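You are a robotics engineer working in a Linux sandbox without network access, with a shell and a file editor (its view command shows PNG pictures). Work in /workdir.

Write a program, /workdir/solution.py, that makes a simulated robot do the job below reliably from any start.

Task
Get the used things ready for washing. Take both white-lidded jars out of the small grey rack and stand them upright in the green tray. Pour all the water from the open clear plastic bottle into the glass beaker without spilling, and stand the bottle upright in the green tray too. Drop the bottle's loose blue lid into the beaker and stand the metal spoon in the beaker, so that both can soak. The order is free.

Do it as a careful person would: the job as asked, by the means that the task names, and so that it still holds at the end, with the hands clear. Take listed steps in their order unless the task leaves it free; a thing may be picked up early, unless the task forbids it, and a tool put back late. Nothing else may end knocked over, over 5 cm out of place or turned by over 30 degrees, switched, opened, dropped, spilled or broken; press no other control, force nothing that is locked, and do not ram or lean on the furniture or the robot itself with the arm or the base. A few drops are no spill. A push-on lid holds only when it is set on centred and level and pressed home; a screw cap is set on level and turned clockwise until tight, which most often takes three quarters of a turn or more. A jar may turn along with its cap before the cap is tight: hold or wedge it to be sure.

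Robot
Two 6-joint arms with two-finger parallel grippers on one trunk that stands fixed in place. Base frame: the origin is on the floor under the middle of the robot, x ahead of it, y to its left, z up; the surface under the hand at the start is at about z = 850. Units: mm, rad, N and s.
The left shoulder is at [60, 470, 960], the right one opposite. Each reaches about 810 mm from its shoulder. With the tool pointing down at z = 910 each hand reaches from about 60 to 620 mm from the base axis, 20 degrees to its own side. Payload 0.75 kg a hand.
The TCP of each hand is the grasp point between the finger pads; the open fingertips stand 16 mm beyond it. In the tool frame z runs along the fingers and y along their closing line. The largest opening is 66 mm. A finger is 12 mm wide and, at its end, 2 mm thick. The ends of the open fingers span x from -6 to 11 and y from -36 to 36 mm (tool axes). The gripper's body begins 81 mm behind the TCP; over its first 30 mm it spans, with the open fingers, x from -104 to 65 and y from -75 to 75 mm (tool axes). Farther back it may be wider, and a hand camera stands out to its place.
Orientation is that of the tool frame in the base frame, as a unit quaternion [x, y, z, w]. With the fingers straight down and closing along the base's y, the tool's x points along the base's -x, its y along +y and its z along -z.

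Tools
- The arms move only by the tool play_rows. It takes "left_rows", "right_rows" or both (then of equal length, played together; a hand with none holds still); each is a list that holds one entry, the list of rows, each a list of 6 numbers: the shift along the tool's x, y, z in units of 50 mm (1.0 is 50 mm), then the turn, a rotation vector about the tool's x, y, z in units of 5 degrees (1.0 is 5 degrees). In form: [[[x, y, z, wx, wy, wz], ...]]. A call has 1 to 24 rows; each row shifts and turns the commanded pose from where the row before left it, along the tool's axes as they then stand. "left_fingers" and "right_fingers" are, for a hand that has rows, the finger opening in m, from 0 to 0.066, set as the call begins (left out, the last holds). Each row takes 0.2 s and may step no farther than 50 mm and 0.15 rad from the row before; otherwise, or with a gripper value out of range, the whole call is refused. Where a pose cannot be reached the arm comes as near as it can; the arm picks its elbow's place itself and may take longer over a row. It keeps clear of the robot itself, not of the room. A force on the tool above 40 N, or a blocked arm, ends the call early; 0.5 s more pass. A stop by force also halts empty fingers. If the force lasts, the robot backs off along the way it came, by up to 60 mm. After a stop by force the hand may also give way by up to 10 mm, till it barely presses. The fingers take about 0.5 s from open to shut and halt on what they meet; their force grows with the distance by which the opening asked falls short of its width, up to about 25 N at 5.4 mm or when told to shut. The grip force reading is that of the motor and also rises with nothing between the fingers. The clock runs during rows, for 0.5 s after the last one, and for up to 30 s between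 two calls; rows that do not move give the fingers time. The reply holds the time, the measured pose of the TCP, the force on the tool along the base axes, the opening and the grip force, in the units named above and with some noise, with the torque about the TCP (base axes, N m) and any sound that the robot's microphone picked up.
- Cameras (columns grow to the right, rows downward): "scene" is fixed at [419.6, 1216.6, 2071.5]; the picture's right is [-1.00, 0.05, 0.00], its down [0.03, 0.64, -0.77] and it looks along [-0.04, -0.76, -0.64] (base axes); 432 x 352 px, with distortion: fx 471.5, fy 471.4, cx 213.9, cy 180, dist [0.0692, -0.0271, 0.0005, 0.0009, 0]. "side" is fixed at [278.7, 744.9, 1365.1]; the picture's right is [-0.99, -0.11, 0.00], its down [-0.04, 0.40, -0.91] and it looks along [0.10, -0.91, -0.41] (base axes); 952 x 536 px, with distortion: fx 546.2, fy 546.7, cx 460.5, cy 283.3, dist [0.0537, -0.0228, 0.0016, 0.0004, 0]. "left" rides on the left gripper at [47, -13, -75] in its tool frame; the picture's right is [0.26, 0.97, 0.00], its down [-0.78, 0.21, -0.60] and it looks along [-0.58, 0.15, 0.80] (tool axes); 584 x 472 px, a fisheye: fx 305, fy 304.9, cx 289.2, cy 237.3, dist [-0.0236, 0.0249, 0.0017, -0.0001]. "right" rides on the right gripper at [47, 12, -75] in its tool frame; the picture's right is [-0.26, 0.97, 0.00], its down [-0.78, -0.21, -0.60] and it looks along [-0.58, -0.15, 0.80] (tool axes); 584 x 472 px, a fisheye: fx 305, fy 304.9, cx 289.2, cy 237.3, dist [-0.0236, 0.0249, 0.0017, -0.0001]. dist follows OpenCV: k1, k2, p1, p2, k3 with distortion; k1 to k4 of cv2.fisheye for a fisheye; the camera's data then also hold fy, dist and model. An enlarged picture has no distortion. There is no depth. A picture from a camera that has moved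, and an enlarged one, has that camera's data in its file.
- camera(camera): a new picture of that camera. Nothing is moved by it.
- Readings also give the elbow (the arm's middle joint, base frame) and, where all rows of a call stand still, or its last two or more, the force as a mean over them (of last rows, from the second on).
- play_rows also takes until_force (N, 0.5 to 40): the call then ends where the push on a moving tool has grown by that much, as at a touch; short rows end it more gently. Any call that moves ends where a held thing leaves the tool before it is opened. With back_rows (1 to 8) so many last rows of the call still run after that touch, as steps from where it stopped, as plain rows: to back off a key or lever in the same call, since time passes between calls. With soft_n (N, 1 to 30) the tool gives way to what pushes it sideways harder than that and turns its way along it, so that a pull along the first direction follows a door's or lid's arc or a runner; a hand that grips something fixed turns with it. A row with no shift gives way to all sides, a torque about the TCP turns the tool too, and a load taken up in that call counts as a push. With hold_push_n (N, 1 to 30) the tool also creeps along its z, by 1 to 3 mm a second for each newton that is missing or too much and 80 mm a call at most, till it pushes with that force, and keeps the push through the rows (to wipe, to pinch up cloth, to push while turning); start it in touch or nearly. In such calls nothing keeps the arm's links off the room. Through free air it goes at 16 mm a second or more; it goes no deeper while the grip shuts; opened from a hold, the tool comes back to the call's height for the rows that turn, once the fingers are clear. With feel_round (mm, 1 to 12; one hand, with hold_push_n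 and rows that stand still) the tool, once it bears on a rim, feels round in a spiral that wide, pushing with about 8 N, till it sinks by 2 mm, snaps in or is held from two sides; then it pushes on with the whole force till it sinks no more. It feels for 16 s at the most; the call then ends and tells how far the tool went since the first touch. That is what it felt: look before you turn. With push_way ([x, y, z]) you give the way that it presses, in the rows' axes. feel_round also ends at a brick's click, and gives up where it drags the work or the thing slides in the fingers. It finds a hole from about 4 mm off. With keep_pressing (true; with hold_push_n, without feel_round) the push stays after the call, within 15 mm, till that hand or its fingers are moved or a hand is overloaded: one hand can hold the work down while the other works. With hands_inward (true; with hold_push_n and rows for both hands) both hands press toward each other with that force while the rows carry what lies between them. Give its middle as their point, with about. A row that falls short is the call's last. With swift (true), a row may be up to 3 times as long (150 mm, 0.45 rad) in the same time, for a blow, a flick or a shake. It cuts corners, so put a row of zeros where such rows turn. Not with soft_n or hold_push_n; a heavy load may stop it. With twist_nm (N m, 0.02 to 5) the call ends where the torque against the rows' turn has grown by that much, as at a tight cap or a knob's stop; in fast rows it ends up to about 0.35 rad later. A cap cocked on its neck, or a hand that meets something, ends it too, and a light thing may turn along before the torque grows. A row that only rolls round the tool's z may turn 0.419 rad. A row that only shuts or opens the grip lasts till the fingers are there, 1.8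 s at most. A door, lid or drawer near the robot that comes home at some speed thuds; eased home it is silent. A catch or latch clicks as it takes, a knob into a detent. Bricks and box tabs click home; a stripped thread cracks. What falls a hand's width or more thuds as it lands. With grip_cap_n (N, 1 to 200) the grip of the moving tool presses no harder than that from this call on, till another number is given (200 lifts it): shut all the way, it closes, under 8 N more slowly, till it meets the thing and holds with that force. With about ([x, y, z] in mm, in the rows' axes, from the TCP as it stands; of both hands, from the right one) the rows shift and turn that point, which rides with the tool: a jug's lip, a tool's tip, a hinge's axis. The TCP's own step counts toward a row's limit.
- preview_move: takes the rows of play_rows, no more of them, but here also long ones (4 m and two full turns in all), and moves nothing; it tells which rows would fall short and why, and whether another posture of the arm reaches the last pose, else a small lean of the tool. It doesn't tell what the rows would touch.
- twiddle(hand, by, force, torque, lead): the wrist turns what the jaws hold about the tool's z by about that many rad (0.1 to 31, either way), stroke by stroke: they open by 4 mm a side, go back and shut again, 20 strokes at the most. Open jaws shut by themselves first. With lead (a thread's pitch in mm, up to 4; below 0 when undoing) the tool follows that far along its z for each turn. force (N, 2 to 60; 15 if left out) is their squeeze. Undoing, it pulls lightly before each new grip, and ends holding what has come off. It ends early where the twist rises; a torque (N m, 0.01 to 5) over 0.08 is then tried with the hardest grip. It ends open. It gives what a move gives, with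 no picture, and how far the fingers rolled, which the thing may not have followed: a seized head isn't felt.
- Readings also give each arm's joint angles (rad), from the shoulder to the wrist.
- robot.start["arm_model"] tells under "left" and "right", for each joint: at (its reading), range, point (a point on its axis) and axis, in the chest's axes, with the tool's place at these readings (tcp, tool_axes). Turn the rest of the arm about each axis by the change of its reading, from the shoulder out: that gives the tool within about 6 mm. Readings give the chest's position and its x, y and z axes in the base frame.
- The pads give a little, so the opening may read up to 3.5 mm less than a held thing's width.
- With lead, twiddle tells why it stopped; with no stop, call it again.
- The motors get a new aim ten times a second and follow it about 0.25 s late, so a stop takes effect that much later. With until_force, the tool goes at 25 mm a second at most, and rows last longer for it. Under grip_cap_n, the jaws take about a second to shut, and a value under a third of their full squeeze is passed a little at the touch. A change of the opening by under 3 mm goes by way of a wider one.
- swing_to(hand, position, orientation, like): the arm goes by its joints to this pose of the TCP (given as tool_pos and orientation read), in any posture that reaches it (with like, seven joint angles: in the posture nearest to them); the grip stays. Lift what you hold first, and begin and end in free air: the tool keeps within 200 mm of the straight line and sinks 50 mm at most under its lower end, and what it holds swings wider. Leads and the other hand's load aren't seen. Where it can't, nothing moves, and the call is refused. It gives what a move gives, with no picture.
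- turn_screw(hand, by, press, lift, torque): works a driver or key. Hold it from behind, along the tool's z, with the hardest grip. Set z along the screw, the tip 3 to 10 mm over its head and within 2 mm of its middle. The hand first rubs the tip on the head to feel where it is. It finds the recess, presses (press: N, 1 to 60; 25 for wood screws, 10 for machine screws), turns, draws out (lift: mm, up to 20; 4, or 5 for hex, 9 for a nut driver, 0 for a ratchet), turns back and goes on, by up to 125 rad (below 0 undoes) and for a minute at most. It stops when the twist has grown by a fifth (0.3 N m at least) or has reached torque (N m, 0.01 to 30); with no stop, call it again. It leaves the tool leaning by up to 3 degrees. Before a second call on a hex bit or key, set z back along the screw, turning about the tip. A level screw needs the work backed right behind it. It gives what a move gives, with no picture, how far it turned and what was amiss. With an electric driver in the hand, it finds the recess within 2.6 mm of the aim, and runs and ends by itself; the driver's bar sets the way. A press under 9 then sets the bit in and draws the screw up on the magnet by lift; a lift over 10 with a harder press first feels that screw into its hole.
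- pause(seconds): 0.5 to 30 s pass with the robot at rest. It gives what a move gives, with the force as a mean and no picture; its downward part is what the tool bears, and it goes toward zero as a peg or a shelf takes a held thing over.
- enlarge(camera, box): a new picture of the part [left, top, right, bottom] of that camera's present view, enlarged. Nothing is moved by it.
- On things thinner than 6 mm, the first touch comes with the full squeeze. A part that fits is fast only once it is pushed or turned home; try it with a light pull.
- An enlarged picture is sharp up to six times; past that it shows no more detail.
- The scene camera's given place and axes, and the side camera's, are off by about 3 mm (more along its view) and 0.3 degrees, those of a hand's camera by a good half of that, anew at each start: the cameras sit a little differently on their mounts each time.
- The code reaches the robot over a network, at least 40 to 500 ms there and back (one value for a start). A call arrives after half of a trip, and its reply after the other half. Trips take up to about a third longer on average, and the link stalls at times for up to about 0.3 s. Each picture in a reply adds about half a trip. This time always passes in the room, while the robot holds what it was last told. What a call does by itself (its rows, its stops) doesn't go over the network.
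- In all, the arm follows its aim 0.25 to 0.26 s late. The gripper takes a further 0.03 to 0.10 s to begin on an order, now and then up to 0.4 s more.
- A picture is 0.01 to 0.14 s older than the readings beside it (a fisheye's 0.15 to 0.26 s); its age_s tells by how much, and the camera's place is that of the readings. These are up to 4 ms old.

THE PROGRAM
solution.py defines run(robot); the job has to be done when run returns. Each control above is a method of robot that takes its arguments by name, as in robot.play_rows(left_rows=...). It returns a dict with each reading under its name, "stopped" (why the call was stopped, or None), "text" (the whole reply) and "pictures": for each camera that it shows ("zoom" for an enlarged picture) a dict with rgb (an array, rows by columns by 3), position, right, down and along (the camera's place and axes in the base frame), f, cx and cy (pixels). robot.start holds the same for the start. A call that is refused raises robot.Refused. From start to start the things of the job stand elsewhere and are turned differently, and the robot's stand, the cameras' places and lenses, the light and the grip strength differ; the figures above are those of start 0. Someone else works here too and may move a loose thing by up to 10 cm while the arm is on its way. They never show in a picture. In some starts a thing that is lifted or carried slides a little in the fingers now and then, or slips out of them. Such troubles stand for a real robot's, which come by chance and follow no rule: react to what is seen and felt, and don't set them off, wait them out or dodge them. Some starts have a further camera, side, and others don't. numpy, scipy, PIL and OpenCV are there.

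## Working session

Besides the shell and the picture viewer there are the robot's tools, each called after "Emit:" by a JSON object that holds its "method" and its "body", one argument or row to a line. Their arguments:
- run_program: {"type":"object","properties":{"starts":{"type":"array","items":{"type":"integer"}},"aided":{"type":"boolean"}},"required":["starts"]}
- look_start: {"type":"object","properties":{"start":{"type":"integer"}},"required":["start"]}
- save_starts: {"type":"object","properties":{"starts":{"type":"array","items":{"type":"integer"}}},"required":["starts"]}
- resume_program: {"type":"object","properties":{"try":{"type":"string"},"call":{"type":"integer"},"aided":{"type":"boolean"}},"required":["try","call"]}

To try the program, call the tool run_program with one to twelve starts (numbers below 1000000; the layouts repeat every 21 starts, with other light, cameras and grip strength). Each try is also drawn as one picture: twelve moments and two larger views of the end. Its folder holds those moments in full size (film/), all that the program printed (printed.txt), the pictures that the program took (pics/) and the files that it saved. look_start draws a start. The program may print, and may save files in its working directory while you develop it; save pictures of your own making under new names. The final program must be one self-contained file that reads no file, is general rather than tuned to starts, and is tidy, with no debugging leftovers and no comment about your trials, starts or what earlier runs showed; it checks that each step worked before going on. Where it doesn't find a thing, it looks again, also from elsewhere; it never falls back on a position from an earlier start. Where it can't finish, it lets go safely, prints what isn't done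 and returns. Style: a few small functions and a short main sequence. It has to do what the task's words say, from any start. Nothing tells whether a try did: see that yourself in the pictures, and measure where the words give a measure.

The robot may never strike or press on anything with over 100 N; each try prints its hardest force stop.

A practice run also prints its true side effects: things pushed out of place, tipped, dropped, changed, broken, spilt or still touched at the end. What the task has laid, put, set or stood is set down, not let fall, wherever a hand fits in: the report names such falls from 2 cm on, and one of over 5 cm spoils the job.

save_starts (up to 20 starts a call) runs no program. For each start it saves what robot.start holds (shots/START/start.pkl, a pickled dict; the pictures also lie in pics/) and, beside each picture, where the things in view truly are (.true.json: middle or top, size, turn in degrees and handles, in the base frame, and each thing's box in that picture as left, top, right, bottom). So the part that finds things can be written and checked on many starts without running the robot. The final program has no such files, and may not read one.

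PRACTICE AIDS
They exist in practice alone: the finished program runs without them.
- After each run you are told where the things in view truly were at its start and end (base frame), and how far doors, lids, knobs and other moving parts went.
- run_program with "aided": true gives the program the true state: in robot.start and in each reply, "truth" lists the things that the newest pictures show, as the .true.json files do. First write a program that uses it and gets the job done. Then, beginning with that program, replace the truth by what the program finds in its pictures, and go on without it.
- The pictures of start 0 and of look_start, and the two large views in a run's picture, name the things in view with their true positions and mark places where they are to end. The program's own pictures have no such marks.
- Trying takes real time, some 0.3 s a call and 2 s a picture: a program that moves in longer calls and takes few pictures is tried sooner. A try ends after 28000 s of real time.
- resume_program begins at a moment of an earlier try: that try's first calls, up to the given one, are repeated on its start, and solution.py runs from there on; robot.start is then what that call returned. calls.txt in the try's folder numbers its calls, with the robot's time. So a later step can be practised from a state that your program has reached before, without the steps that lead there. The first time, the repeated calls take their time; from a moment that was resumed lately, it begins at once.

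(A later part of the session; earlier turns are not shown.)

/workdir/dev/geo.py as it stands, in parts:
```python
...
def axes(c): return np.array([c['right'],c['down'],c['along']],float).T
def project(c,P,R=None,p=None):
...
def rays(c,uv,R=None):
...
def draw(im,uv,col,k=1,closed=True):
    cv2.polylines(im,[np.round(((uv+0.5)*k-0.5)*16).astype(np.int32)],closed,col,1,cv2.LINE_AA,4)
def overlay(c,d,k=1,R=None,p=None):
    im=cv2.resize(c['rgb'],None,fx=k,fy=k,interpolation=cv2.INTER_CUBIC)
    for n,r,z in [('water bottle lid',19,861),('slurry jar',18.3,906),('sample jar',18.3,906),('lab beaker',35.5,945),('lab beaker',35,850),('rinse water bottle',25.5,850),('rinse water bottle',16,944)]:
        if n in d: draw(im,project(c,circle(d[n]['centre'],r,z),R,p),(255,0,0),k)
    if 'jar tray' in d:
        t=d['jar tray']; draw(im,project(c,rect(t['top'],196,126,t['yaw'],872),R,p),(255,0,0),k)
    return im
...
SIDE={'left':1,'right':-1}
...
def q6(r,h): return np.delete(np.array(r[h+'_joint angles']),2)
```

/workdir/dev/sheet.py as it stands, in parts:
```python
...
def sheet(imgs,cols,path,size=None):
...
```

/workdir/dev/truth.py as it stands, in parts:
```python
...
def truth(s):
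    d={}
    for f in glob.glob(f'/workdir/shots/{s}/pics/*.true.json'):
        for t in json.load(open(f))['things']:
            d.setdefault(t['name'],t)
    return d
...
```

Emit:
{"method": "run_program", "body": {
  "starts": [0,5],
  "aided": true
}}

```text
start 0: the program ran to its end; ended at 68 s after 52 calls; force stops 0; side effects: none; picture: runs/004_start0/film.png
truly, at the start (base frame, mm): rinse water bottle middle [480.0, -71.0, 897.0], turned -87.0 degrees; lab beaker middle [351.0, 21.0, 897.0], turned 116.0 degrees; jar tray top [608.0, 80.0, 854.0], turned -100.0 degrees; slurry jar middle [401.0, 280.0, 878.0], turned -90.0 degrees; sample jar middle [401.0, 200.0, 878.0], turned -50.0 degrees; water bottle lid middle [320.0, 140.0, 855.0], turned -90.0 degrees; powder spoon middle [295.0, -204.0, 857.0], turned -78.0 degrees; emergency stop button middle [580.0, -440.0, 1093.0], slid to 0.0 (shut 0.0, open 8.0); mixer hood middle [500.0, -645.0, 977.0], turned to -0.0 degrees (shut 0.0, open 80.0); cell power switch middle [598.0, -440.0, 1016.0], turned to 90.0 degrees (shut 0.0, open 90.0); jar lid middle [401.0, 200.0, 901.0], turned -50.0 degrees; mixer start button middle [384.0, -653.0, 890.0], slid to -0.0 (shut 0.0, open 4.0); cell light switch middle [597.0, -385.0, 1016.0], turned to 90.0 degrees (shut 0.0, open 90.0); mixer cup middle [500.0, -645.0, 940.0], turned to -0.0 degrees (shut 0.0, open 360.0); jar lid middle [401.0, 280.0, 901.0], turned -90.0 degrees; mixer time dial middle [379.0, -694.0, 888.0], turned to 0.0 degrees (shut 0.0, open 90.0)
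truly, at the end (base frame, mm): rinse water bottle middle [480.0, -71.0, 897.0], turned -87.0 degrees; lab beaker middle [351.0, 21.0, 897.0], turned 116.0 degrees; jar tray top [608.0, 80.0, 854.0], turned -100.0 degrees; slurry jar middle [401.0, 280.0, 878.0], turned -90.0 degrees; sample jar middle [401.0, 200.0, 878.0], turned -50.0 degrees; water bottle lid middle [320.0, 140.0, 855.0], turned -90.0 degrees; powder spoon middle [295.0, -204.0, 857.0], turned -78.0 degrees; emergency stop button middle [580.0, -440.0, 1093.0], slid to 0.0 (shut 0.0, open 8.0); mixer hood middle [500.0, -645.0, 977.0], turned to -0.0 degrees (shut 0.0, open 80.0); jar lid middle [401.0, 280.0, 901.0], turned -90.0 degrees; mixer start button middle [384.0, -653.0, 890.0], slid to -0.0 (shut 0.0, open 4.0); ethanol pump middle [595.0, 550.0, 1046.0], slid to -0.0 (shut 0.0, open 20.0); cell power switch middle [598.0, -440.0, 1016.0], turned to 90.0 degrees (shut 0.0, open 90.0); mixer cup middle [500.0, -645.0, 940.0], turned to -0.0 degrees (shut 0.0, open 360.0); cell light switch middle [597.0, -385.0, 1016.0], turned to 90.0 degrees (shut 0.0, open 90.0); mixer time dial middle [379.0, -694.0, 888.0], turned to 0.0 degrees (shut 0.0, open 90.0)
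truly, parts that move: emergency stop button slides from 0 (shut) to 8 (open) mm: 0 at the start, 0 to 0 on the way, 0 at the end; mixer hood turns from 0 (shut) to 80 (open) degrees: -0 at the start, -0 to -0 on the way, -0 at the end; cell power switch turns from 0 (shut) to 90 (open) degrees: 90 at the start, 90 to 90 on the way, 90 at the end; mixer start button slides from 0 (shut) to 4 (open) mm: -0 at the start, -0 to -0 on the way, -0 at the end; cell light switch turns from 0 (shut) to 90 (open) degrees: 90 at the start, 90 to 90 on the way, 90 at the end; mixer cup turns from 0 (shut) to 360 (open) degrees: -0 at the start, -0 to -0 on the way, -0 at the end; mixer time dial turns from 0 (shut) to 90 (open) degrees: 0 at the start, 0 to 0 on the way, 0 at the end; ethanol pump slides from 0 (shut) to 20 (open) mm: -0 at the start, -0 to -0 on the way, -0 at the end
left 2.8 None dq [-0.017, 0.012, -0.004, 0.016, 0.01, -0.012] dp [0.9, 0.8, -1.5]
right 3.8 None dq [-0.002, 0.014, -0.004, 0.0, -0.003, 0.0] dp [4.2, -0.2, -1.6]
left 6.1 None dq [-0.001, -0.014, 0.008, 0.007, 0.006, 0.0] dp [-4.2, 2.7, 2.4]
left 7.9 None dq [-0.0, -0.012, 0.001, 0.005, -0.001, -0.006] dp [-1.3, 0.0, 4.7]
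left 10.6 None dq [-0.001, -0.009, 0.001, 0.003, -0.002, 0.0] dp [-0.5, 0.5, 2.7]
left 12.8 None dq [-0.0, 0.017, -0.005, 0.007, 0.006, -0.01] dp [0.0, -1.4, -5.2]
left 14.2 None dq [-0.001, 0.015, -0.002, 0.012, 0.001, -0.01] dp [-0.5, -1.4, -4.4]
left 15.7 None dq [-0.002, 0.01, -0.007, 0.023, 0.017, -0.017] dp [-0.5, -0.6, -2.5]
left 17.6 None dq [-0.002, -0.011, 0.015, 0.005, -0.007, -0.003] dp [-2.5, 1.4, 0.4]
left 19.1 None dq [0.001, -0.006, 0.007, 0.012, 0.005, -0.005] dp [-2.9, 0.2, 0.4]
left 22.1 None dq [-0.004, 0.028, 0.012, 0.012, -0.009, 0.003] dp [1.1, -0.8, -18.7]
left 24.5 None dq [-0.003, 0.025, 0.0, 0.007, 0.003, -0.0] dp [1.6, -0.4, -13.7]
left 31.5 None dq [-0.002, 0.021, 0.0, 0.006, 0.006, -0.006] dp [0.4, -0.5, -11.7]
left 35.0 None dq [-0.001, 0.026, 0.001, 0.005, -0.003, 0.005] dp [3.2, -4.3, -10.1]
left 37.4 None dq [-0.012, 0.017, -0.002, 0.016, -0.006, -0.007] dp [4.9, -0.2, -3.0]
right 40.7 None dq [0.009, -0.006, 0.025, -0.01, -0.013, 0.002] dp [-1.7, 1.0, -3.9]
no ik [330, 0, 1100]
no ik [330, 0, 1100]
right 42.6 None dq [0.004, 0.035, -0.009, -0.009, 0.01, -0.0] dp [1.5, 2.3, -14.7]
right 44.2 None dq [0.002, 0.024, -0.004, -0.009, 0.009, 0.003] dp [0.2, 0.8, -11.0]
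right 46.1 None dq [-0.001, -0.003, 0.016, -0.007, -0.003, -0.002] dp [0.2, -2.8, -4.8]
right 48.7 None dq [0.006, 0.039, -0.002, -0.017, 0.002, 0.01] dp [2.3, 3.5, -24.2]
right 51.0 None dq [0.001, 0.042, -0.013, -0.012, 0.012, 0.003] dp [4.1, 2.0, -21.7]
right 57.3 None dq [-0.0, 0.034, 0.003, -0.006, 0.003, -0.001] dp [2.0, 1.6, -21.2]
right 59.8 None dq [0.002, 0.032, 0.001, -0.004, 0.007, -0.007] dp [1.7, 1.8, -20.6]
right 64.5 None dq [0.005, 0.007, 0.006, -0.01, 0.001, 0.009] dp [0.1, 0.8, -4.6]
right 67.6 None dq [-0.007, 0.014, -0.002, 0.003, 0.003, -0.007] dp [2.1, -0.8, -2.3]

start 5: the program ran to its end; ended at 75 s after 52 calls; force stops 0; side effects: none; picture: runs/004_start5/film.png
truly, at the start (base frame, mm): rinse water bottle middle [587.0, -97.0, 897.0], turned 133.0 degrees; lab beaker middle [444.0, -51.0, 897.0], turned -49.0 degrees; jar tray top [597.0, 67.0, 854.0], turned -97.0 degrees; slurry jar middle [401.0, 230.0, 878.0], turned -90.0 degrees; sample jar middle [401.0, 150.0, 878.0], turned -50.0 degrees; water bottle lid middle [320.0, 90.0, 855.0], turned -90.0 degrees; powder spoon middle [399.0, -274.0, 857.0], turned 14.0 degrees; jar lid middle [401.0, 150.0, 901.0], turned -50.0 degrees; jar lid middle [401.0, 230.0, 901.0], turned -90.0 degrees; transfer rack middle [420.0, 190.0, 858.0], turned -90.0 degrees; back button middle [602.0, -325.0, 1018.0], slid to -0.0 (shut 0.0, open 4.0)
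truly, at the end (base frame, mm): rinse water bottle middle [587.0, -97.0, 897.0], turned 133.0 degrees; lab beaker middle [444.0, -51.0, 897.0], turned -49.0 degrees; jar tray top [597.0, 67.0, 854.0], turned -97.0 degrees; slurry jar middle [401.0, 230.0, 878.0], turned -90.0 degrees; sample jar middle [401.0, 150.0, 878.0], turned -50.0 degrees; water bottle lid middle [320.0, 90.0, 855.0], turned -90.0 degrees; powder spoon middle [399.0, -274.0, 857.0], turned 14.0 degrees; emergency stop button middle [580.0, -490.0, 1093.0], slid to 0.0 (shut 0.0, open 8.0); ethanol pump middle [595.0, 500.0, 1046.0], slid to -0.0 (shut 0.0, open 20.0); cell light switch middle [597.0, -435.0, 1016.0], turned to 90.0 degrees (shut 0.0, open 90.0); cell power switch middle [598.0, -490.0, 1016.0], turned to 90.0 degrees (shut 0.0, open 90.0); next button middle [602.0, -380.0, 1018.0], slid to -0.0 (shut 0.0, open 4.0); mixer hood middle [500.0, -695.0, 977.0], turned to -0.0 degrees (shut 0.0, open 80.0); mixer start button middle [384.0, -703.0, 890.0], slid to -0.0 (shut 0.0, open 4.0); jar lid middle [401.0, 230.0, 901.0], turned -90.0 degrees; back button middle [602.0, -325.0, 1018.0], slid to -0.0 (shut 0.0, open 4.0)
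truly, parts that move: back button slides from 0 (shut) to 4 (open) mm: -0 at the start, -0 to -0 on the way, -0 at the end; ethanol pump slides from 0 (shut) to 20 (open) mm: -0 at the start, -0 to -0 on the way, -0 at the end; emergency stop button slides from 0 (shut) to 8 (open) mm: 0 at the start, 0 to 0 on the way, 0 at the end; cell power switch turns from 0 (shut) to 90 (open) degrees: 90 at the start, 90 to 90 on the way, 90 at the end; cell light switch turns from 0 (shut) to 90 (open) degrees: 90 at the start, 90 to 90 on the way, 90 at the end; mixer hood turns from 0 (shut) to 80 (open) degrees: -0 at the start, -0 to -0 on the way, -0 at the end; next button slides from 0 (shut) to 4 (open) mm: -0 at the start, -0 to -0 on the way, -0 at the end; mixer start button slides from 0 (shut) to 4 (open) mm: -0 at the start, -0 to -0 on the way, -0 at the end
left 2.8 None dq [-0.021, 0.012, -0.002, 0.009, 0.006, -0.021] dp [1.2, 3.0, -1.8]
right 5.6 None dq [-0.03, 0.021, -0.007, 0.01, 0.004, -0.026] dp [3.6, -4.5, -2.4]
left 8.3 None dq [-0.0, -0.016, 0.017, 0.005, -0.009, 0.003] dp [-2.6, 1.3, 2.0]
left 10.2 None dq [-0.003, -0.006, -0.012, 0.0, 0.01, -0.013] dp [0.4, 1.0, 5.3]
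left 13.0 None dq [-0.001, -0.004, -0.009, -0.0, 0.009, 0.005] dp [-0.1, 0.7, 4.7]
left 15.1 None dq [-0.001, 0.024, -0.008, 0.003, 0.005, -0.005] dp [1.1, -2.0, -7.8]
left 16.7 None dq [-0.004, 0.01, 0.0, 0.007, 0.005, -0.005] dp [-0.1, 1.0, -4.2]
left 18.2 None dq [-0.001, 0.012, -0.008, 0.014, 0.01, -0.01] dp [0.2, -1.0, -2.9]
left 20.4 None dq [-0.003, -0.014, 0.015, 0.003, -0.005, -0.002] dp [-1.6, 3.0, 1.9]
left 21.9 None dq [-0.002, -0.011, 0.006, 0.009, 0.012, -0.005] dp [-3.2, 1.6, 3.0]
left 25.1 None dq [-0.003, 0.03, 0.007, 0.007, -0.003, 0.004] dp [2.0, -0.6, -19.1]
left 27.6 None dq [-0.003, 0.032, -0.014, 0.006, 0.012, 0.001] dp [2.5, -1.7, -13.9]
left 34.8 None dq [-0.003, 0.024, 0.002, 0.006, 0.005, -0.008] dp [0.8, -0.5, -13.4]
left 38.3 None dq [-0.002, 0.021, 0.008, 0.0, -0.0, 0.005] dp [2.4, -2.5, -10.5]
left 41.1 None dq [-0.023, 0.005, 0.003, 0.016, -0.001, -0.021] dp [0.8, 2.0, -2.2]
right 43.7 None dq [-0.002, -0.009, -0.001, 0.005, 0.005, 0.002] dp [-1.7, -2.2, 3.9]
right 45.4 None dq [0.002, -0.005, -0.011, -0.005, 0.018, 0.013] dp [-1.8, -2.6, 5.0]
right 47.7 None dq [-0.001, -0.003, -0.004, -0.0, 0.008, -0.002] dp [-0.2, -1.9, 3.0]
right 49.5 None dq [0.004, 0.021, 0.006, 0.0, 0.002, 0.009] dp [-1.2, 1.4, -12.1]
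right 51.2 None dq [0.004, 0.024, -0.008, 0.003, 0.012, 0.005] dp [-0.4, 2.7, -8.8]
right 53.1 None dq [-0.005, -0.015, 0.015, 0.003, 0.005, -0.003] dp [-1.6, -5.0, 3.6]
right 55.9 None dq [0.002, 0.026, -0.006, 0.005, 0.007, -0.001] dp [0.6, 3.1, -13.4]
right 58.2 None dq [-0.002, 0.035, -0.014, 0.001, 0.008, 0.008] dp [4.5, 2.3, -14.8]
right 64.6 None dq [-0.005, 0.026, -0.001, 0.009, 0.006, -0.008] dp [2.4, 0.5, -15.1]
right 67.1 None dq [-0.002, 0.026, -0.003, 0.005, 0.008, -0.007] dp [1.5, 1.2, -14.3]
right 71.8 None dq [-0.004, 0.021, 0.008, 0.0, 0.003, -0.0] dp [2.7, 1.4, -10.4]
right 74.6 None dq [-0.01, 0.014, 0.007, 0.016, -0.001, -0.007] dp [2.0, 0.7, -4.7]
```

```bash
cd /workdir/dev; python3 - <<'E'
from geo import *; from truth import *; from sheet import sheet
import pickle
L=pickle.load(open('../runs/004_start0/log.pkl','rb'))
sheet([overlay(e['cam'],truth(0)) for e in L],6,'o1.png',(330,267))
Z=[]
for e in L:
    if 'zoom' in e:
        z=e['zoom']; im=(255*(z['rgb']/255.)**0.6).astype(np.uint8); r=e['r']; p=np.array(r['right_tool_pos']); R=Rot.from_quat(r['right_orientation']).as_matrix()
        for i,col in enumerate([(255,0,0),(0,255,0),(0,0,255)]):
            draw(im,project(z,np.array([p,p+R[:,i]*30])),col)
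        B=np.array([[-104,-75,-81],[65,-75,-81],[65,75,-81],[-104,75,-81]]); draw(im,project(z,p+B@R.T),(255,255,0))
        draw(im,project(z,np.array([p,p-R[:,2]*200])),(255,0,255))
        Z.append(im)
sheet(Z,2,'o2.png')
E
```

```text
(no output)
```

View /workdir/dev/o1.png

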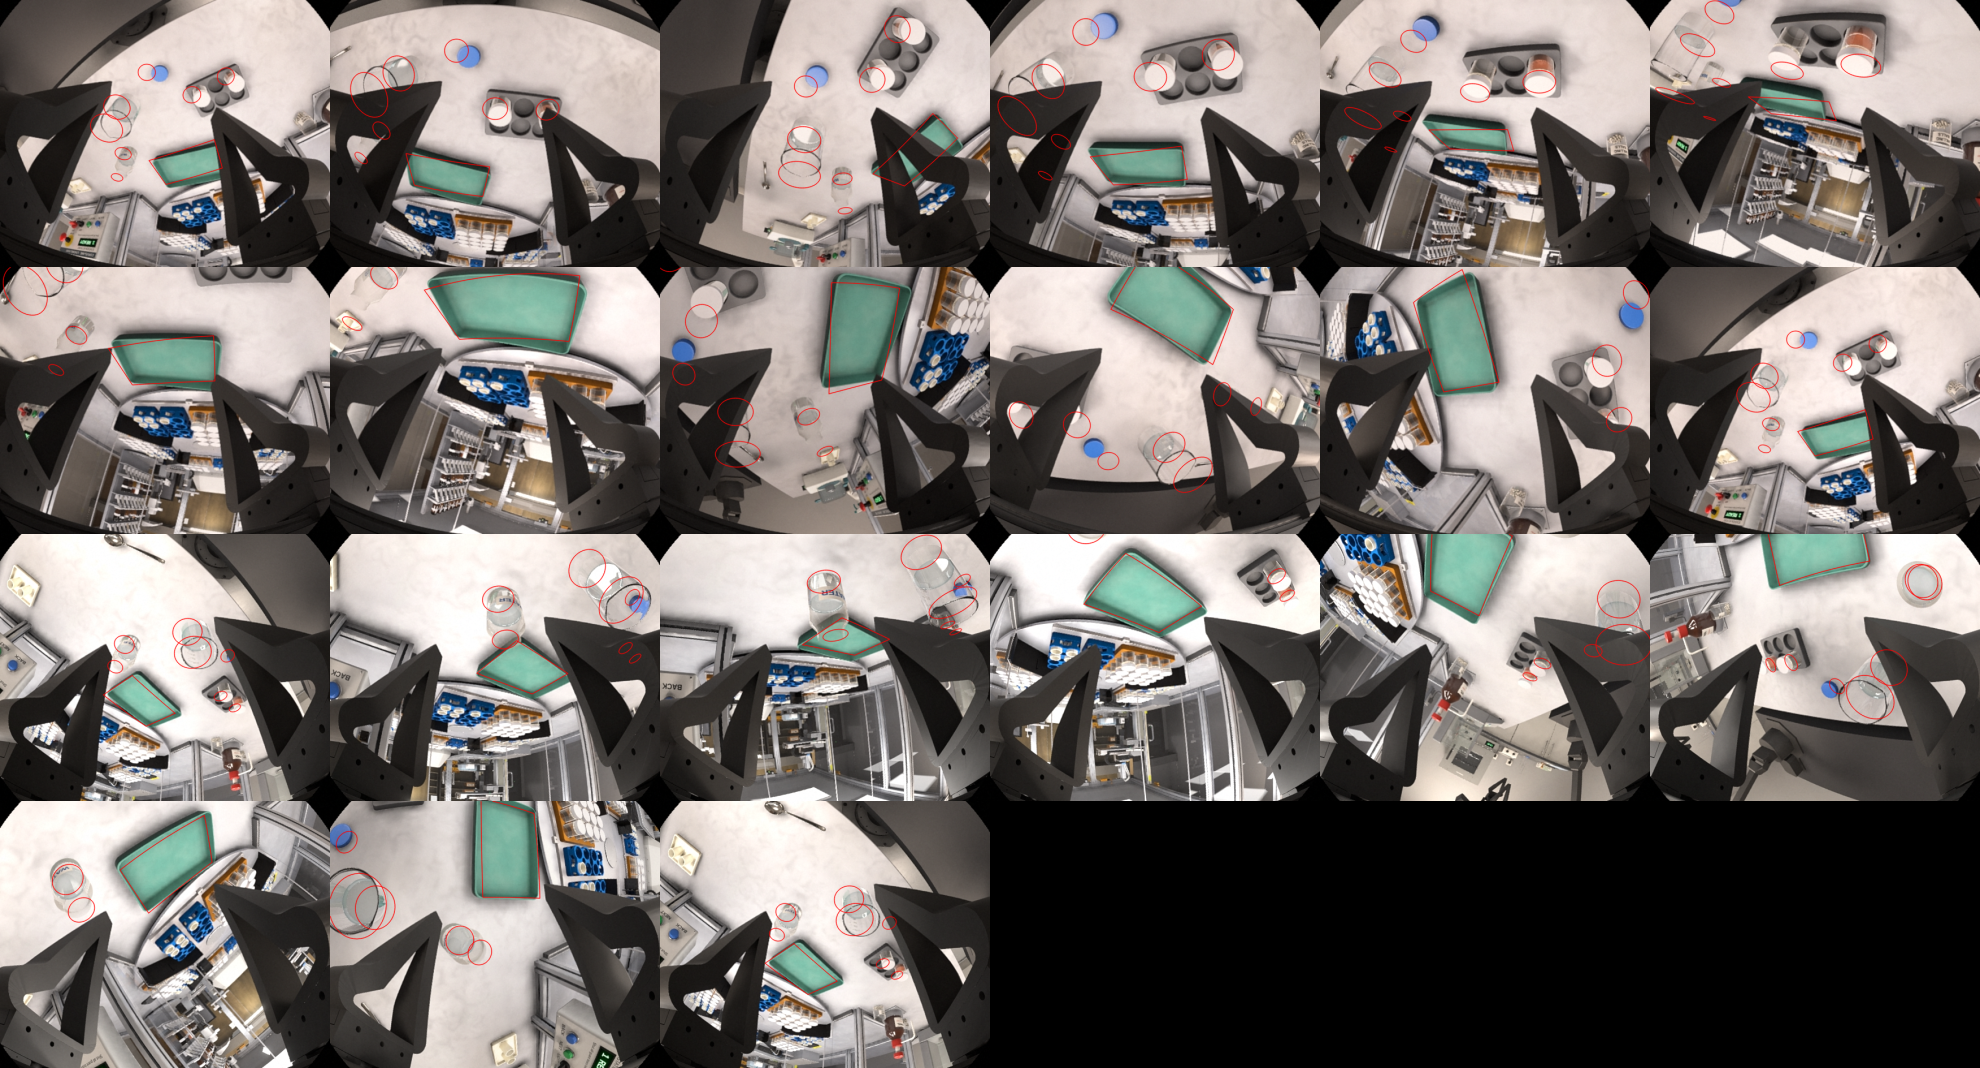

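View /workdir/dev/o2.png

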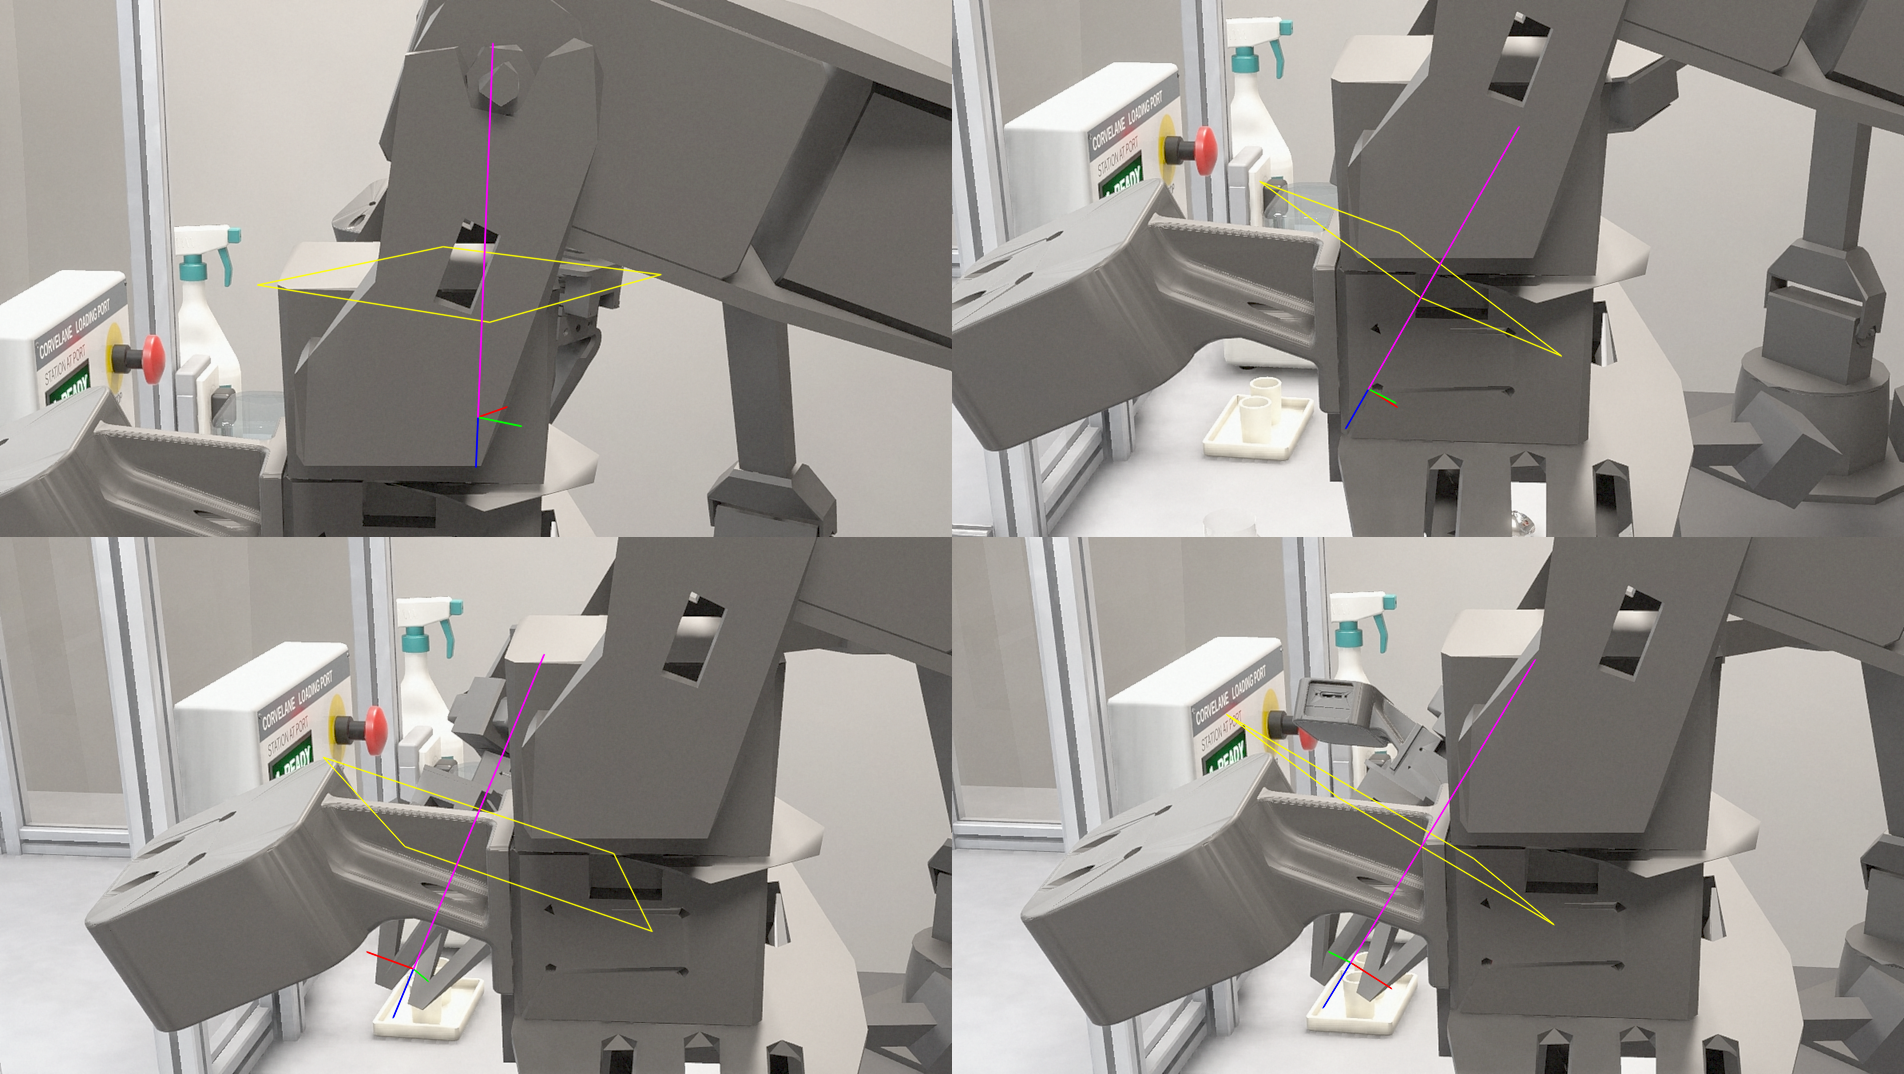

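```bash
cd /workdir/dev; cat > ba.py <<'E'
from geo import *; from truth import *; from sheet import sheet
import pickle,sys,itertools
from scipy.optimize import least_squares
from scipy.sparse import lil_matrix
def load(path,s):
    L=pickle.load(open(path,'rb')); return L,truth(s)
def fingers(L,h):
    m=np.max([cv2.GaussianBlur(e['cam']['rgb'].mean(2),(0,0),1) for e in L if e['h']==h],0)
    return cv2.dilate((m<75).astype(np.uint8),np.ones((9,9)))>0
def contour(mask,bad,n):
    k,lab,stt,_=cv2.connectedComponentsWithStats(mask.astype(np.uint8))
    return lab,stt
def rr(P,L,W,r):
    d=np.abs(P)-[L/2-r,W/2-r]; return np.linalg.norm(np.maximum(d,0),axis=-1)+np.minimum(d.max(-1),0)-r
def tray_sd(c,uv,R,p,t,sh):
    a=np.radians(t['yaw']); M=np.array([[np.cos(a),-np.sin(a)],[np.sin(a),np.cos(a)]])
    d=rays(c,uv,R); out=[]
    for f in np.linspace(0,1,7):
        z=850+f*sh[2]; P=(p+d*((z-p[2])/d[:,2])[:,None])[:,:2]-t['top'][:2]
        out.append(rr(P@M,sh[0]-(1-f)*sh[4],sh[1]-(1-f)*sh[4],sh[3]))
    return np.min(out,0)
def cyl_sd(c,uv,R,p,t,r,z0,z1):
    d=rays(c,uv,R); out=[]
    for z in np.linspace(z0,z1,5):
        P=(p+d*((z-p[2])/d[:,2])[:,None])[:,:2]-t[:2]; out.append(np.linalg.norm(P,axis=1)-r)
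    return np.min(out,0)
def pix(fn,uv):
    a=fn(uv); g=np.hypot(fn(uv+[.5,0])-a,fn(uv+[0,.5])-a)*2; return a/np.maximum(g,0.05)
def blobpts(c,mask,near,bad,n,amin):
    mask=cv2.morphologyEx(mask.astype(np.uint8),cv2.MORPH_OPEN,np.ones((3,3)))
    big=cv2.resize(mask.astype(np.float32),None,fx=2,fy=2)>0.5
    C=[k[:,0]/2-0.25 for k in cv2.findContours(big.astype(np.uint8),cv2.RETR_EXTERNAL,cv2.CHAIN_APPROX_NONE)[0] if cv2.contourArea(k)>amin*4]
    C=[k for k in C if np.linalg.norm(k.mean(0)-near)<(90 if amin>300 else 45)]
    if not C: return np.zeros((0,2))
    k=min(C,key=lambda k:np.linalg.norm(k.mean(0)-near)); i=np.round(k).astype(int).clip(0,[583,471])
    k=k[~bad[i[:,1],i[:,0]]&(k.min(1)>4)&(k[:,0]<579)&(k[:,1]<467)]
    return k[::max(1,len(k)//n)]
def run(path,s):
    L,T=load(path,s); F={h:fingers(L,h) for h in SIDE}
    sift=cv2.SIFT_create(1500,contrastThreshold=0.02); K=[]
    for e in L:
        c=e['cam']; im=cv2.resize(cv2.cvtColor(c['rgb'],cv2.COLOR_RGB2GRAY),None,fx=1,fy=1)
        kp,de=sift.detectAndCompute(im,(~F[e['h']]).astype(np.uint8)); K.append((np.array([k.pt for k in kp])-0.25,de))
        rgb=c['rgb'].astype(float)+1
        e['tray']=blobpts(c,(rgb[...,1]/rgb[...,0]>1.25)&(rgb[...,1]>rgb[...,2])&(rgb[...,1]>30),project(c,T['jar tray']['top']),F[e['h']],40,400)
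        e['lid']=blobpts(c,(rgb[...,2]/rgb[...,0]>1.4)&(rgb[...,2]>1.2*rgb[...,1])&(rgb[...,2]>60),project(c,T['water bottle lid']['centre']),F[e['h']],16,100)
    M=[]
    bf=cv2.BFMatcher()
    for i,j in itertools.combinations(range(len(L)),2):
        m=[a for a,b in bf.knnMatch(K[i][1],K[j][1],2) if a.distance<0.72*b.distance]
        if len(m)<12: continue
        a=rays(L[i]['cam'],K[i][0][[x.queryIdx for x in m]],np.eye(3)); b=rays(L[j]['cam'],K[j][0][[x.trainIdx for x in m]],np.eye(3))
        ok=np.sum((a@axes(L[i]['cam']).T)*(b@axes(L[j]['cam']).T),1)>0.6
        a,b=a[ok],b[ok]
        if len(a)<12: continue
        E,inl=cv2.findEssentialMat(a[:,:2]/a[:,2:],b[:,:2]/b[:,2:],np.eye(3),cv2.RANSAC,0.999,0.004)
        if inl is None or inl.sum()<12: continue
        k=np.nonzero(inl[:,0])[0][:60]; M.append((i,j,a[k],b[k]))
    print(len(M),'pairs',sum(len(m[2]) for m in M))
    def poses(x):
        out=[]
        for i,e in enumerate(L):
            c=e['cam']; t=np.array(e['r'][e['h']+'_tool_pos']); D=Rot.from_rotvec(x[6*i+3:6*i+6]/57.3).as_matrix()
            out.append((D@axes(c),t+x[6*i:6*i+3]+D@(c['position']-t)))
        return out
    def res(x,wm,sp=None):
        P=poses(x); sh=x[-5:]; R=[]
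        for i,e in enumerate(L):
            c=e['cam']; r=[x[6*i:6*i+3]/20,x[6*i+3:6*i+6]/8]
            if len(e['tray']): r.append(pix(lambda u:tray_sd(c,u,*P[i],T['jar tray'],sh),e['tray'])*0.7)
            if len(e['lid']): r.append(pix(lambda u:cyl_sd(c,u,*P[i],T['water bottle lid']['centre'],19.3,850,861),e['lid']))
            R.append(np.concatenate(r))
            if sp is not None: sp.append([i,-1])
        for i,j,a,b in M:
            a=a@P[i][0].T; b=b@P[j][0].T; t=P[i][1]-P[j][1]; na=np.cross(t,a); nb=np.cross(t,b)
            R.append(wm*305*np.sum(na*b,1)/np.sqrt((na**2).sum(1)+(nb**2).sum(1)+100))
            if sp is not None: sp.append([i,j])
        return R if sp is not None else np.concatenate(R)
    x=np.r_[np.zeros(6*len(L)),204,134,25,10,6]; sp=[]; R=res(x,1,sp); S=lil_matrix((sum(map(len,R)),len(x))); o=0
    for r,ij in zip(R,sp):
        for i in ij:
            if i>=0: S[o:o+len(r),6*i:6*i+6]=1
            else: S[o:o+len(r),-5:]=1
        o+=len(r)
    from scipy.optimize._numdiff import approx_derivative,group_columns
    S=S.tocsr(); G=group_columns(S)
    for wm,sc in [(0.2,6),(0.5,2),(1,0.7)]:
        for it in range(8):
            r=res(x,wm); J=approx_derivative(lambda y:res(y,wm),x,method='2-point',abs_step=1e-3,sparsity=(S,G)).toarray(); w=1/(1+(r/sc)**2)
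            H=J.T@(J*w[:,None]); x=x-np.linalg.solve(H+np.eye(len(x))*1e-3,J.T@(w*r))
        print(np.median(np.abs(r)),x[-5:].round(1))
    sd=np.sqrt(np.diag(np.linalg.inv(H+np.eye(len(x))*1e-6)))*0.6
    for i,e in enumerate(L):
        e['err']=x[6*i:6*i+6]; e['sd']=sd[6*i:6*i+6]; Rt=Rot.from_quat(e['r'][e['h']+'_orientation']).as_matrix()
        print(e['h'][0],q6(e['r'],e['h']).round(2),'dp',x[6*i:6*i+3].round(1),'rot',x[6*i+3:6*i+6].round(1),'tool',(x[6*i+3:6*i+6]@Rt).round(1),'sd %.1f %.2f'%(e['sd'][:3].max(),e['sd'][3:].max()))
    P=poses(x)
    for e,pp in zip(L,P): e['true']=pp
    pickle.dump(L,open(f'ba{s}.pkl','wb'))
    sheet([overlay(e['cam'],T,1,*pp) for e,pp in zip(L,P)],6,f'ba{s}.png',(330,267))
if __name__=='__main__':
    np.set_printoptions(suppress=True,linewidth=200)
    run(sys.argv[1],int(sys.argv[2]))
E
export OMP_NUM_THREADS=1; (time python3 ba.py ../runs/004_start0/log.pkl 0 > b0.txt 2>&1) 2>&1 | grep real & python3 ba.py ../runs/004_start5/log.pkl 5 > b5.txt 2>&1; wait; cat b0.txt b5.txt
```

```text
real	0m37.456s
81 pairs 2807
0.34748318632860725 [205.1 143.8  28.2   9.   32.1]
0.24028424563372902 [209.1 141.1  26.5  12.6  26.2]
0.2726603706373392 [209.3 140.9  24.8  14.   23.9]
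l [0.84 0.04 1.21 0.01 1.89 0.  ] dp [-2.4  2.6  6.3] rot [-4.3  3.9  2.2] tool [ 5.8 -0.6 -2.2] sd 1.0 0.14
l [0.78 0.06 1.51 0.   1.55 0.52] dp [-3.2  2.1  9.4] rot [-4.9  4.3  3.9] tool [ 5.8  2.8 -4. ] sd 0.7 0.12
l [ 0.78  0.07  1.51  0.    1.55 -0.7 ] dp [-2.6  0.8  4.8] rot [-4.8  3.7  4. ] tool [ 4.1 -4.5 -4. ] sd 0.7 0.13
l [ 0.66  0.06  1.65  0.01  1.27 -0.01] dp [-0.9  2.6  5.9] rot [-5.4  3.6  4.6] tool [ 5.7 -0.5 -5.6] sd 0.5 0.11
l [ 0.66 -0.33  2.21  0.01  0.74 -0.01] dp [-2.1  4.9  7.1] rot [-5.7  4.1  5.4] tool [ 3.5 -0.3 -8.2] sd 0.6 0.11
l [ 0.6  -0.36  2.42  0.02  0.32 -0.02] dp [-24.4  25.7  20.3] rot [-5.5  4.1  6.2] tool [ 0.7  0.2 -9.2] sd 1.0 0.11
l [ 0.65  0.15  1.47  0.    1.08 -0.  ] dp [0.2 5.8 5.4] rot [-6.   3.8  4.1] tool [ 4.6 -0.6 -6.7] sd 0.5 0.10
l [ 0.63  0.33  1.41  0.01  0.71 -0.  ] dp [ 2.  12.4  4.6] rot [-6.1  4.5  4.3] tool [ 3.1 -0.  -8.1] sd 0.4 0.10
l [ 0.66  0.3   1.31 -0.08  1.13 -1.34] dp [1.  4.7 3.9] rot [-6.2  3.8  3.9] tool [ 0.7 -5.1 -6.5] sd 0.4 0.10
l [ 0.67  0.25  1.4  -0.12  1.01 -2.36] dp [-1.9  6.6  3.3] rot [-6.5  3.6  4.2] tool [-3.8 -2.6 -7.2] sd 0.6 0.15
l [0.59 0.24 1.4  0.13 1.01 1.31] dp [1.2 5.7 7.4] rot [-5.9  3.8  4.1] tool [ 1.7  4.  -6.9] sd 0.5 0.11
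l [0.84 0.08 1.2  0.   1.88 0.  ] dp [-2.  -0.3  9.2] rot [-4.1  4.1  2.5] tool [ 5.8 -0.3 -2.4] sd 0.9 0.13
r [ 1.    0.41  0.7  -0.01  2.04  0.  ] dp [ 3.9  7.7 -3.4] rot [-2.7 -1.9 -0.6] tool [3.  1.2 0.6] sd 1.4 0.16
r [ 0.76  0.27  1.33 -0.01  1.23  0.  ] dp [ 2.5  6.2 -1.7] rot [-3.5 -1.4  1.2] tool [ 2.9  1.4 -2.2] sd 0.7 0.13
r [ 0.76 -0.    1.89 -0.01  0.58  0.  ] dp [ 1.   8.4 -0.6] rot [-3.1 -1.   2.2] tool [ 1.   1.3 -3.5] sd 0.8 0.13
r [ 0.82  0.53  0.94 -0.01  1.07 -0.  ] dp [ 0.1  5.3 -3. ] rot [-3.  -1.6  0.9] tool [ 2.1  1.2 -2.6] sd 0.5 0.10
r [ 0.78  0.52  0.97  0.15  1.01 -1.3 ] dp [-3.5  5.4 -5.3] rot [-3.3 -1.4  1. ] tool [-0.9  2.5 -2.6] sd 0.6 0.12
r [ 0.81  0.44  1.1   0.16  0.97 -2.19] dp [-2.   3.6 -6.8] rot [-3.1 -1.4  1. ] tool [-2.4  0.8 -2.5] sd 0.9 0.20
r [ 0.9   0.43  1.12 -0.18  0.96  1.32] dp [1.6 5.1 1.2] rot [-3.1 -1.8  0.6] tool [ 1.7 -1.8 -2.6] sd 0.6 0.10
r [ 0.91  0.43  1.12 -0.18  0.96  2.36] dp [ 2.3  3.8 -1. ] rot [-3.4 -1.9  0.6] tool [-0.7 -2.6 -2.8] sd 0.5 0.12
r [ 1.    0.42  0.68 -0.01  2.05  0.01] dp [ 3.4  8.2 -4.2] rot [-2.8 -2.  -0.6] tool [3.2 1.3 0.7] sd 1.3 0.14
108 pairs 3604
0.19939675973520352 [212.1 137.5  18.5  12.1  38.6]
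0.23850646388322855 [210.9 139.2  19.1  16.7  73.6]
0.2835405176083749 [210.1 139.3  18.8  17.1  74.2]
l [0.93 0.19 1.01 0.   1.93 0.  ] dp [11.9  2.1  3.8] rot [ 0.4 -0.2  0.2] tool [-0.4  0.2 -0.2] sd 0.8 0.15
l [0.87 0.2  1.33 0.   1.61 0.51] dp [ 7.3  0.6 -1.1] rot [ 0.7 -0.8 -0.6] tool [-1.  -0.5  0.6] sd 0.6 0.15
l [ 0.87  0.2   1.33  0.    1.61 -0.69] dp [ 7.9 -0.6 -1.6] rot [ 0.8 -0.9 -0.6] tool [-0.9  0.7  0.6] sd 0.5 0.15
l [ 0.75  0.18  1.51  0.    1.3  -0.  ] dp [ 6.5  1.8 -1.8] rot [ 0.8 -0.3 -1.2] tool [-0.6  0.4  1.3] sd 0.4 0.14
l [ 0.76 -0.22  2.12  0.01  0.74 -0.  ] dp [ 5.8 -0.2  0.4] rot [ 0.7 -0.4 -1.7] tool [0.2 0.2 1.8] sd 0.5 0.14
l [ 0.71 -0.26  2.33  0.01  0.3  -0.01] dp [ 2.5 -4.1  0.1] rot [ 0.7 -0.3 -2. ] tool [0.9 0.2 1.9] sd 0.6 0.14
l [ 0.73  0.26  1.31  0.    1.13 -0.  ] dp [ 6.4  0.6 -3. ] rot [ 0.8 -0.6 -0.8] tool [-0.6  0.1  1.2] sd 0.6 0.14
l [ 0.69  0.44  1.23  0.01  0.78 -0.  ] dp [ 3.1 -2.2 -5.2] rot [ 1.1 -0.3 -1. ] tool [-0.1  0.5  1.4] sd 0.6 0.14
l [ 0.74  0.43  1.12 -0.09  1.2  -1.35] dp [ 5.1 -2.4 -3.7] rot [ 0.9 -0.7 -0.8] tool [-0.2  0.8  1.2] sd 0.7 0.15
l [ 0.74  0.37  1.22 -0.12  1.07 -2.37] dp [ 2.1 -2.4 -3.3] rot [ 0.3 -1.1 -0.7] tool [-0.1  0.9  1. ] sd 0.8 0.23
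l [0.67 0.36 1.24 0.13 1.06 1.32] dp [ 3.2 -1.1 -7.4] rot [ 1.2 -0.8 -0.7] tool [-0.5 -0.8  1.2] sd 0.5 0.15
l [0.92 0.23 1.   0.   1.94 0.  ] dp [11.4 -0.3  4.2] rot [ 0.7 -0.3  0.2] tool [-0.6  0.4 -0.2] sd 0.8 0.15
r [0.92 0.2  0.99 0.   1.95 0.  ] dp [7.2 1.7 7.8] rot [3.2 3.2 4.7] tool [-4.5 -0.6 -4.7] sd 1.0 0.16
r [ 0.98  0.43  0.82  0.06  1.73 -0.35] dp [ 5.2 -1.2 10.1] rot [3.  2.8 4.6] tool [-4.2 -2.3 -4. ] sd 0.8 0.16
r [ 1.03  0.45  0.8  -0.09  1.74  0.54] dp [ 3.8 -1.1  8.5] rot [2.6 3.1 4.7] tool [-4.5  1.6 -4. ] sd 0.7 0.15
r [0.68 0.14 1.5  0.   1.18 0.01] dp [3.9 2.3 5.8] rot [2.3 1.5 3.4] tool [-3.7 -0.3 -2.4] sd 0.7 0.15
r [ 0.68 -0.11  2.    0.    0.57  0.  ] dp [ 4.7 -1.4  6.4] rot [1.3 0.5 2.2] tool [-2.4 -0.4 -0.9] sd 0.7 0.15
r [ 0.76  0.36  1.19  0.    0.99 -0.  ] dp [ 4.5 -0.8  5. ] rot [1.7 0.8 3.2] tool [-3.3 -0.6 -1.6] sd 0.7 0.14
r [ 0.71  0.36  1.2   0.18  0.93 -1.33] dp [ 5.9 -1.2  7.8] rot [1.6 0.5 2.8] tool [-0.6 -2.9 -1.3] sd 0.8 0.15
r [ 0.74  0.29  1.31  0.19  0.89 -2.21] dp [ 4.7 -0.2  9.4] rot [1.3 0.3 2.5] tool [ 1.6 -1.9 -1.3] sd 0.9 0.18
r [ 0.84  0.28  1.32 -0.18  0.89  1.33] dp [ 2.5 -2.6  5.1] rot [1.2 1.2 2.9] tool [-1.3  2.9 -1.2] sd 0.7 0.14
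r [ 0.85  0.28  1.32 -0.18  0.89  2.38] dp [ 1.7 -1.5  4.8] rot [1.  1.2 2.8] tool [ 1.8  2.3 -1.3] sd 0.7 0.15
r [0.92 0.23 1.   0.   1.94 0.  ] dp [7.3 2.  8.2] rot [3.3 3.3 4.6] tool [-4.5 -0.6 -4.8] sd 0.9 0.15
```

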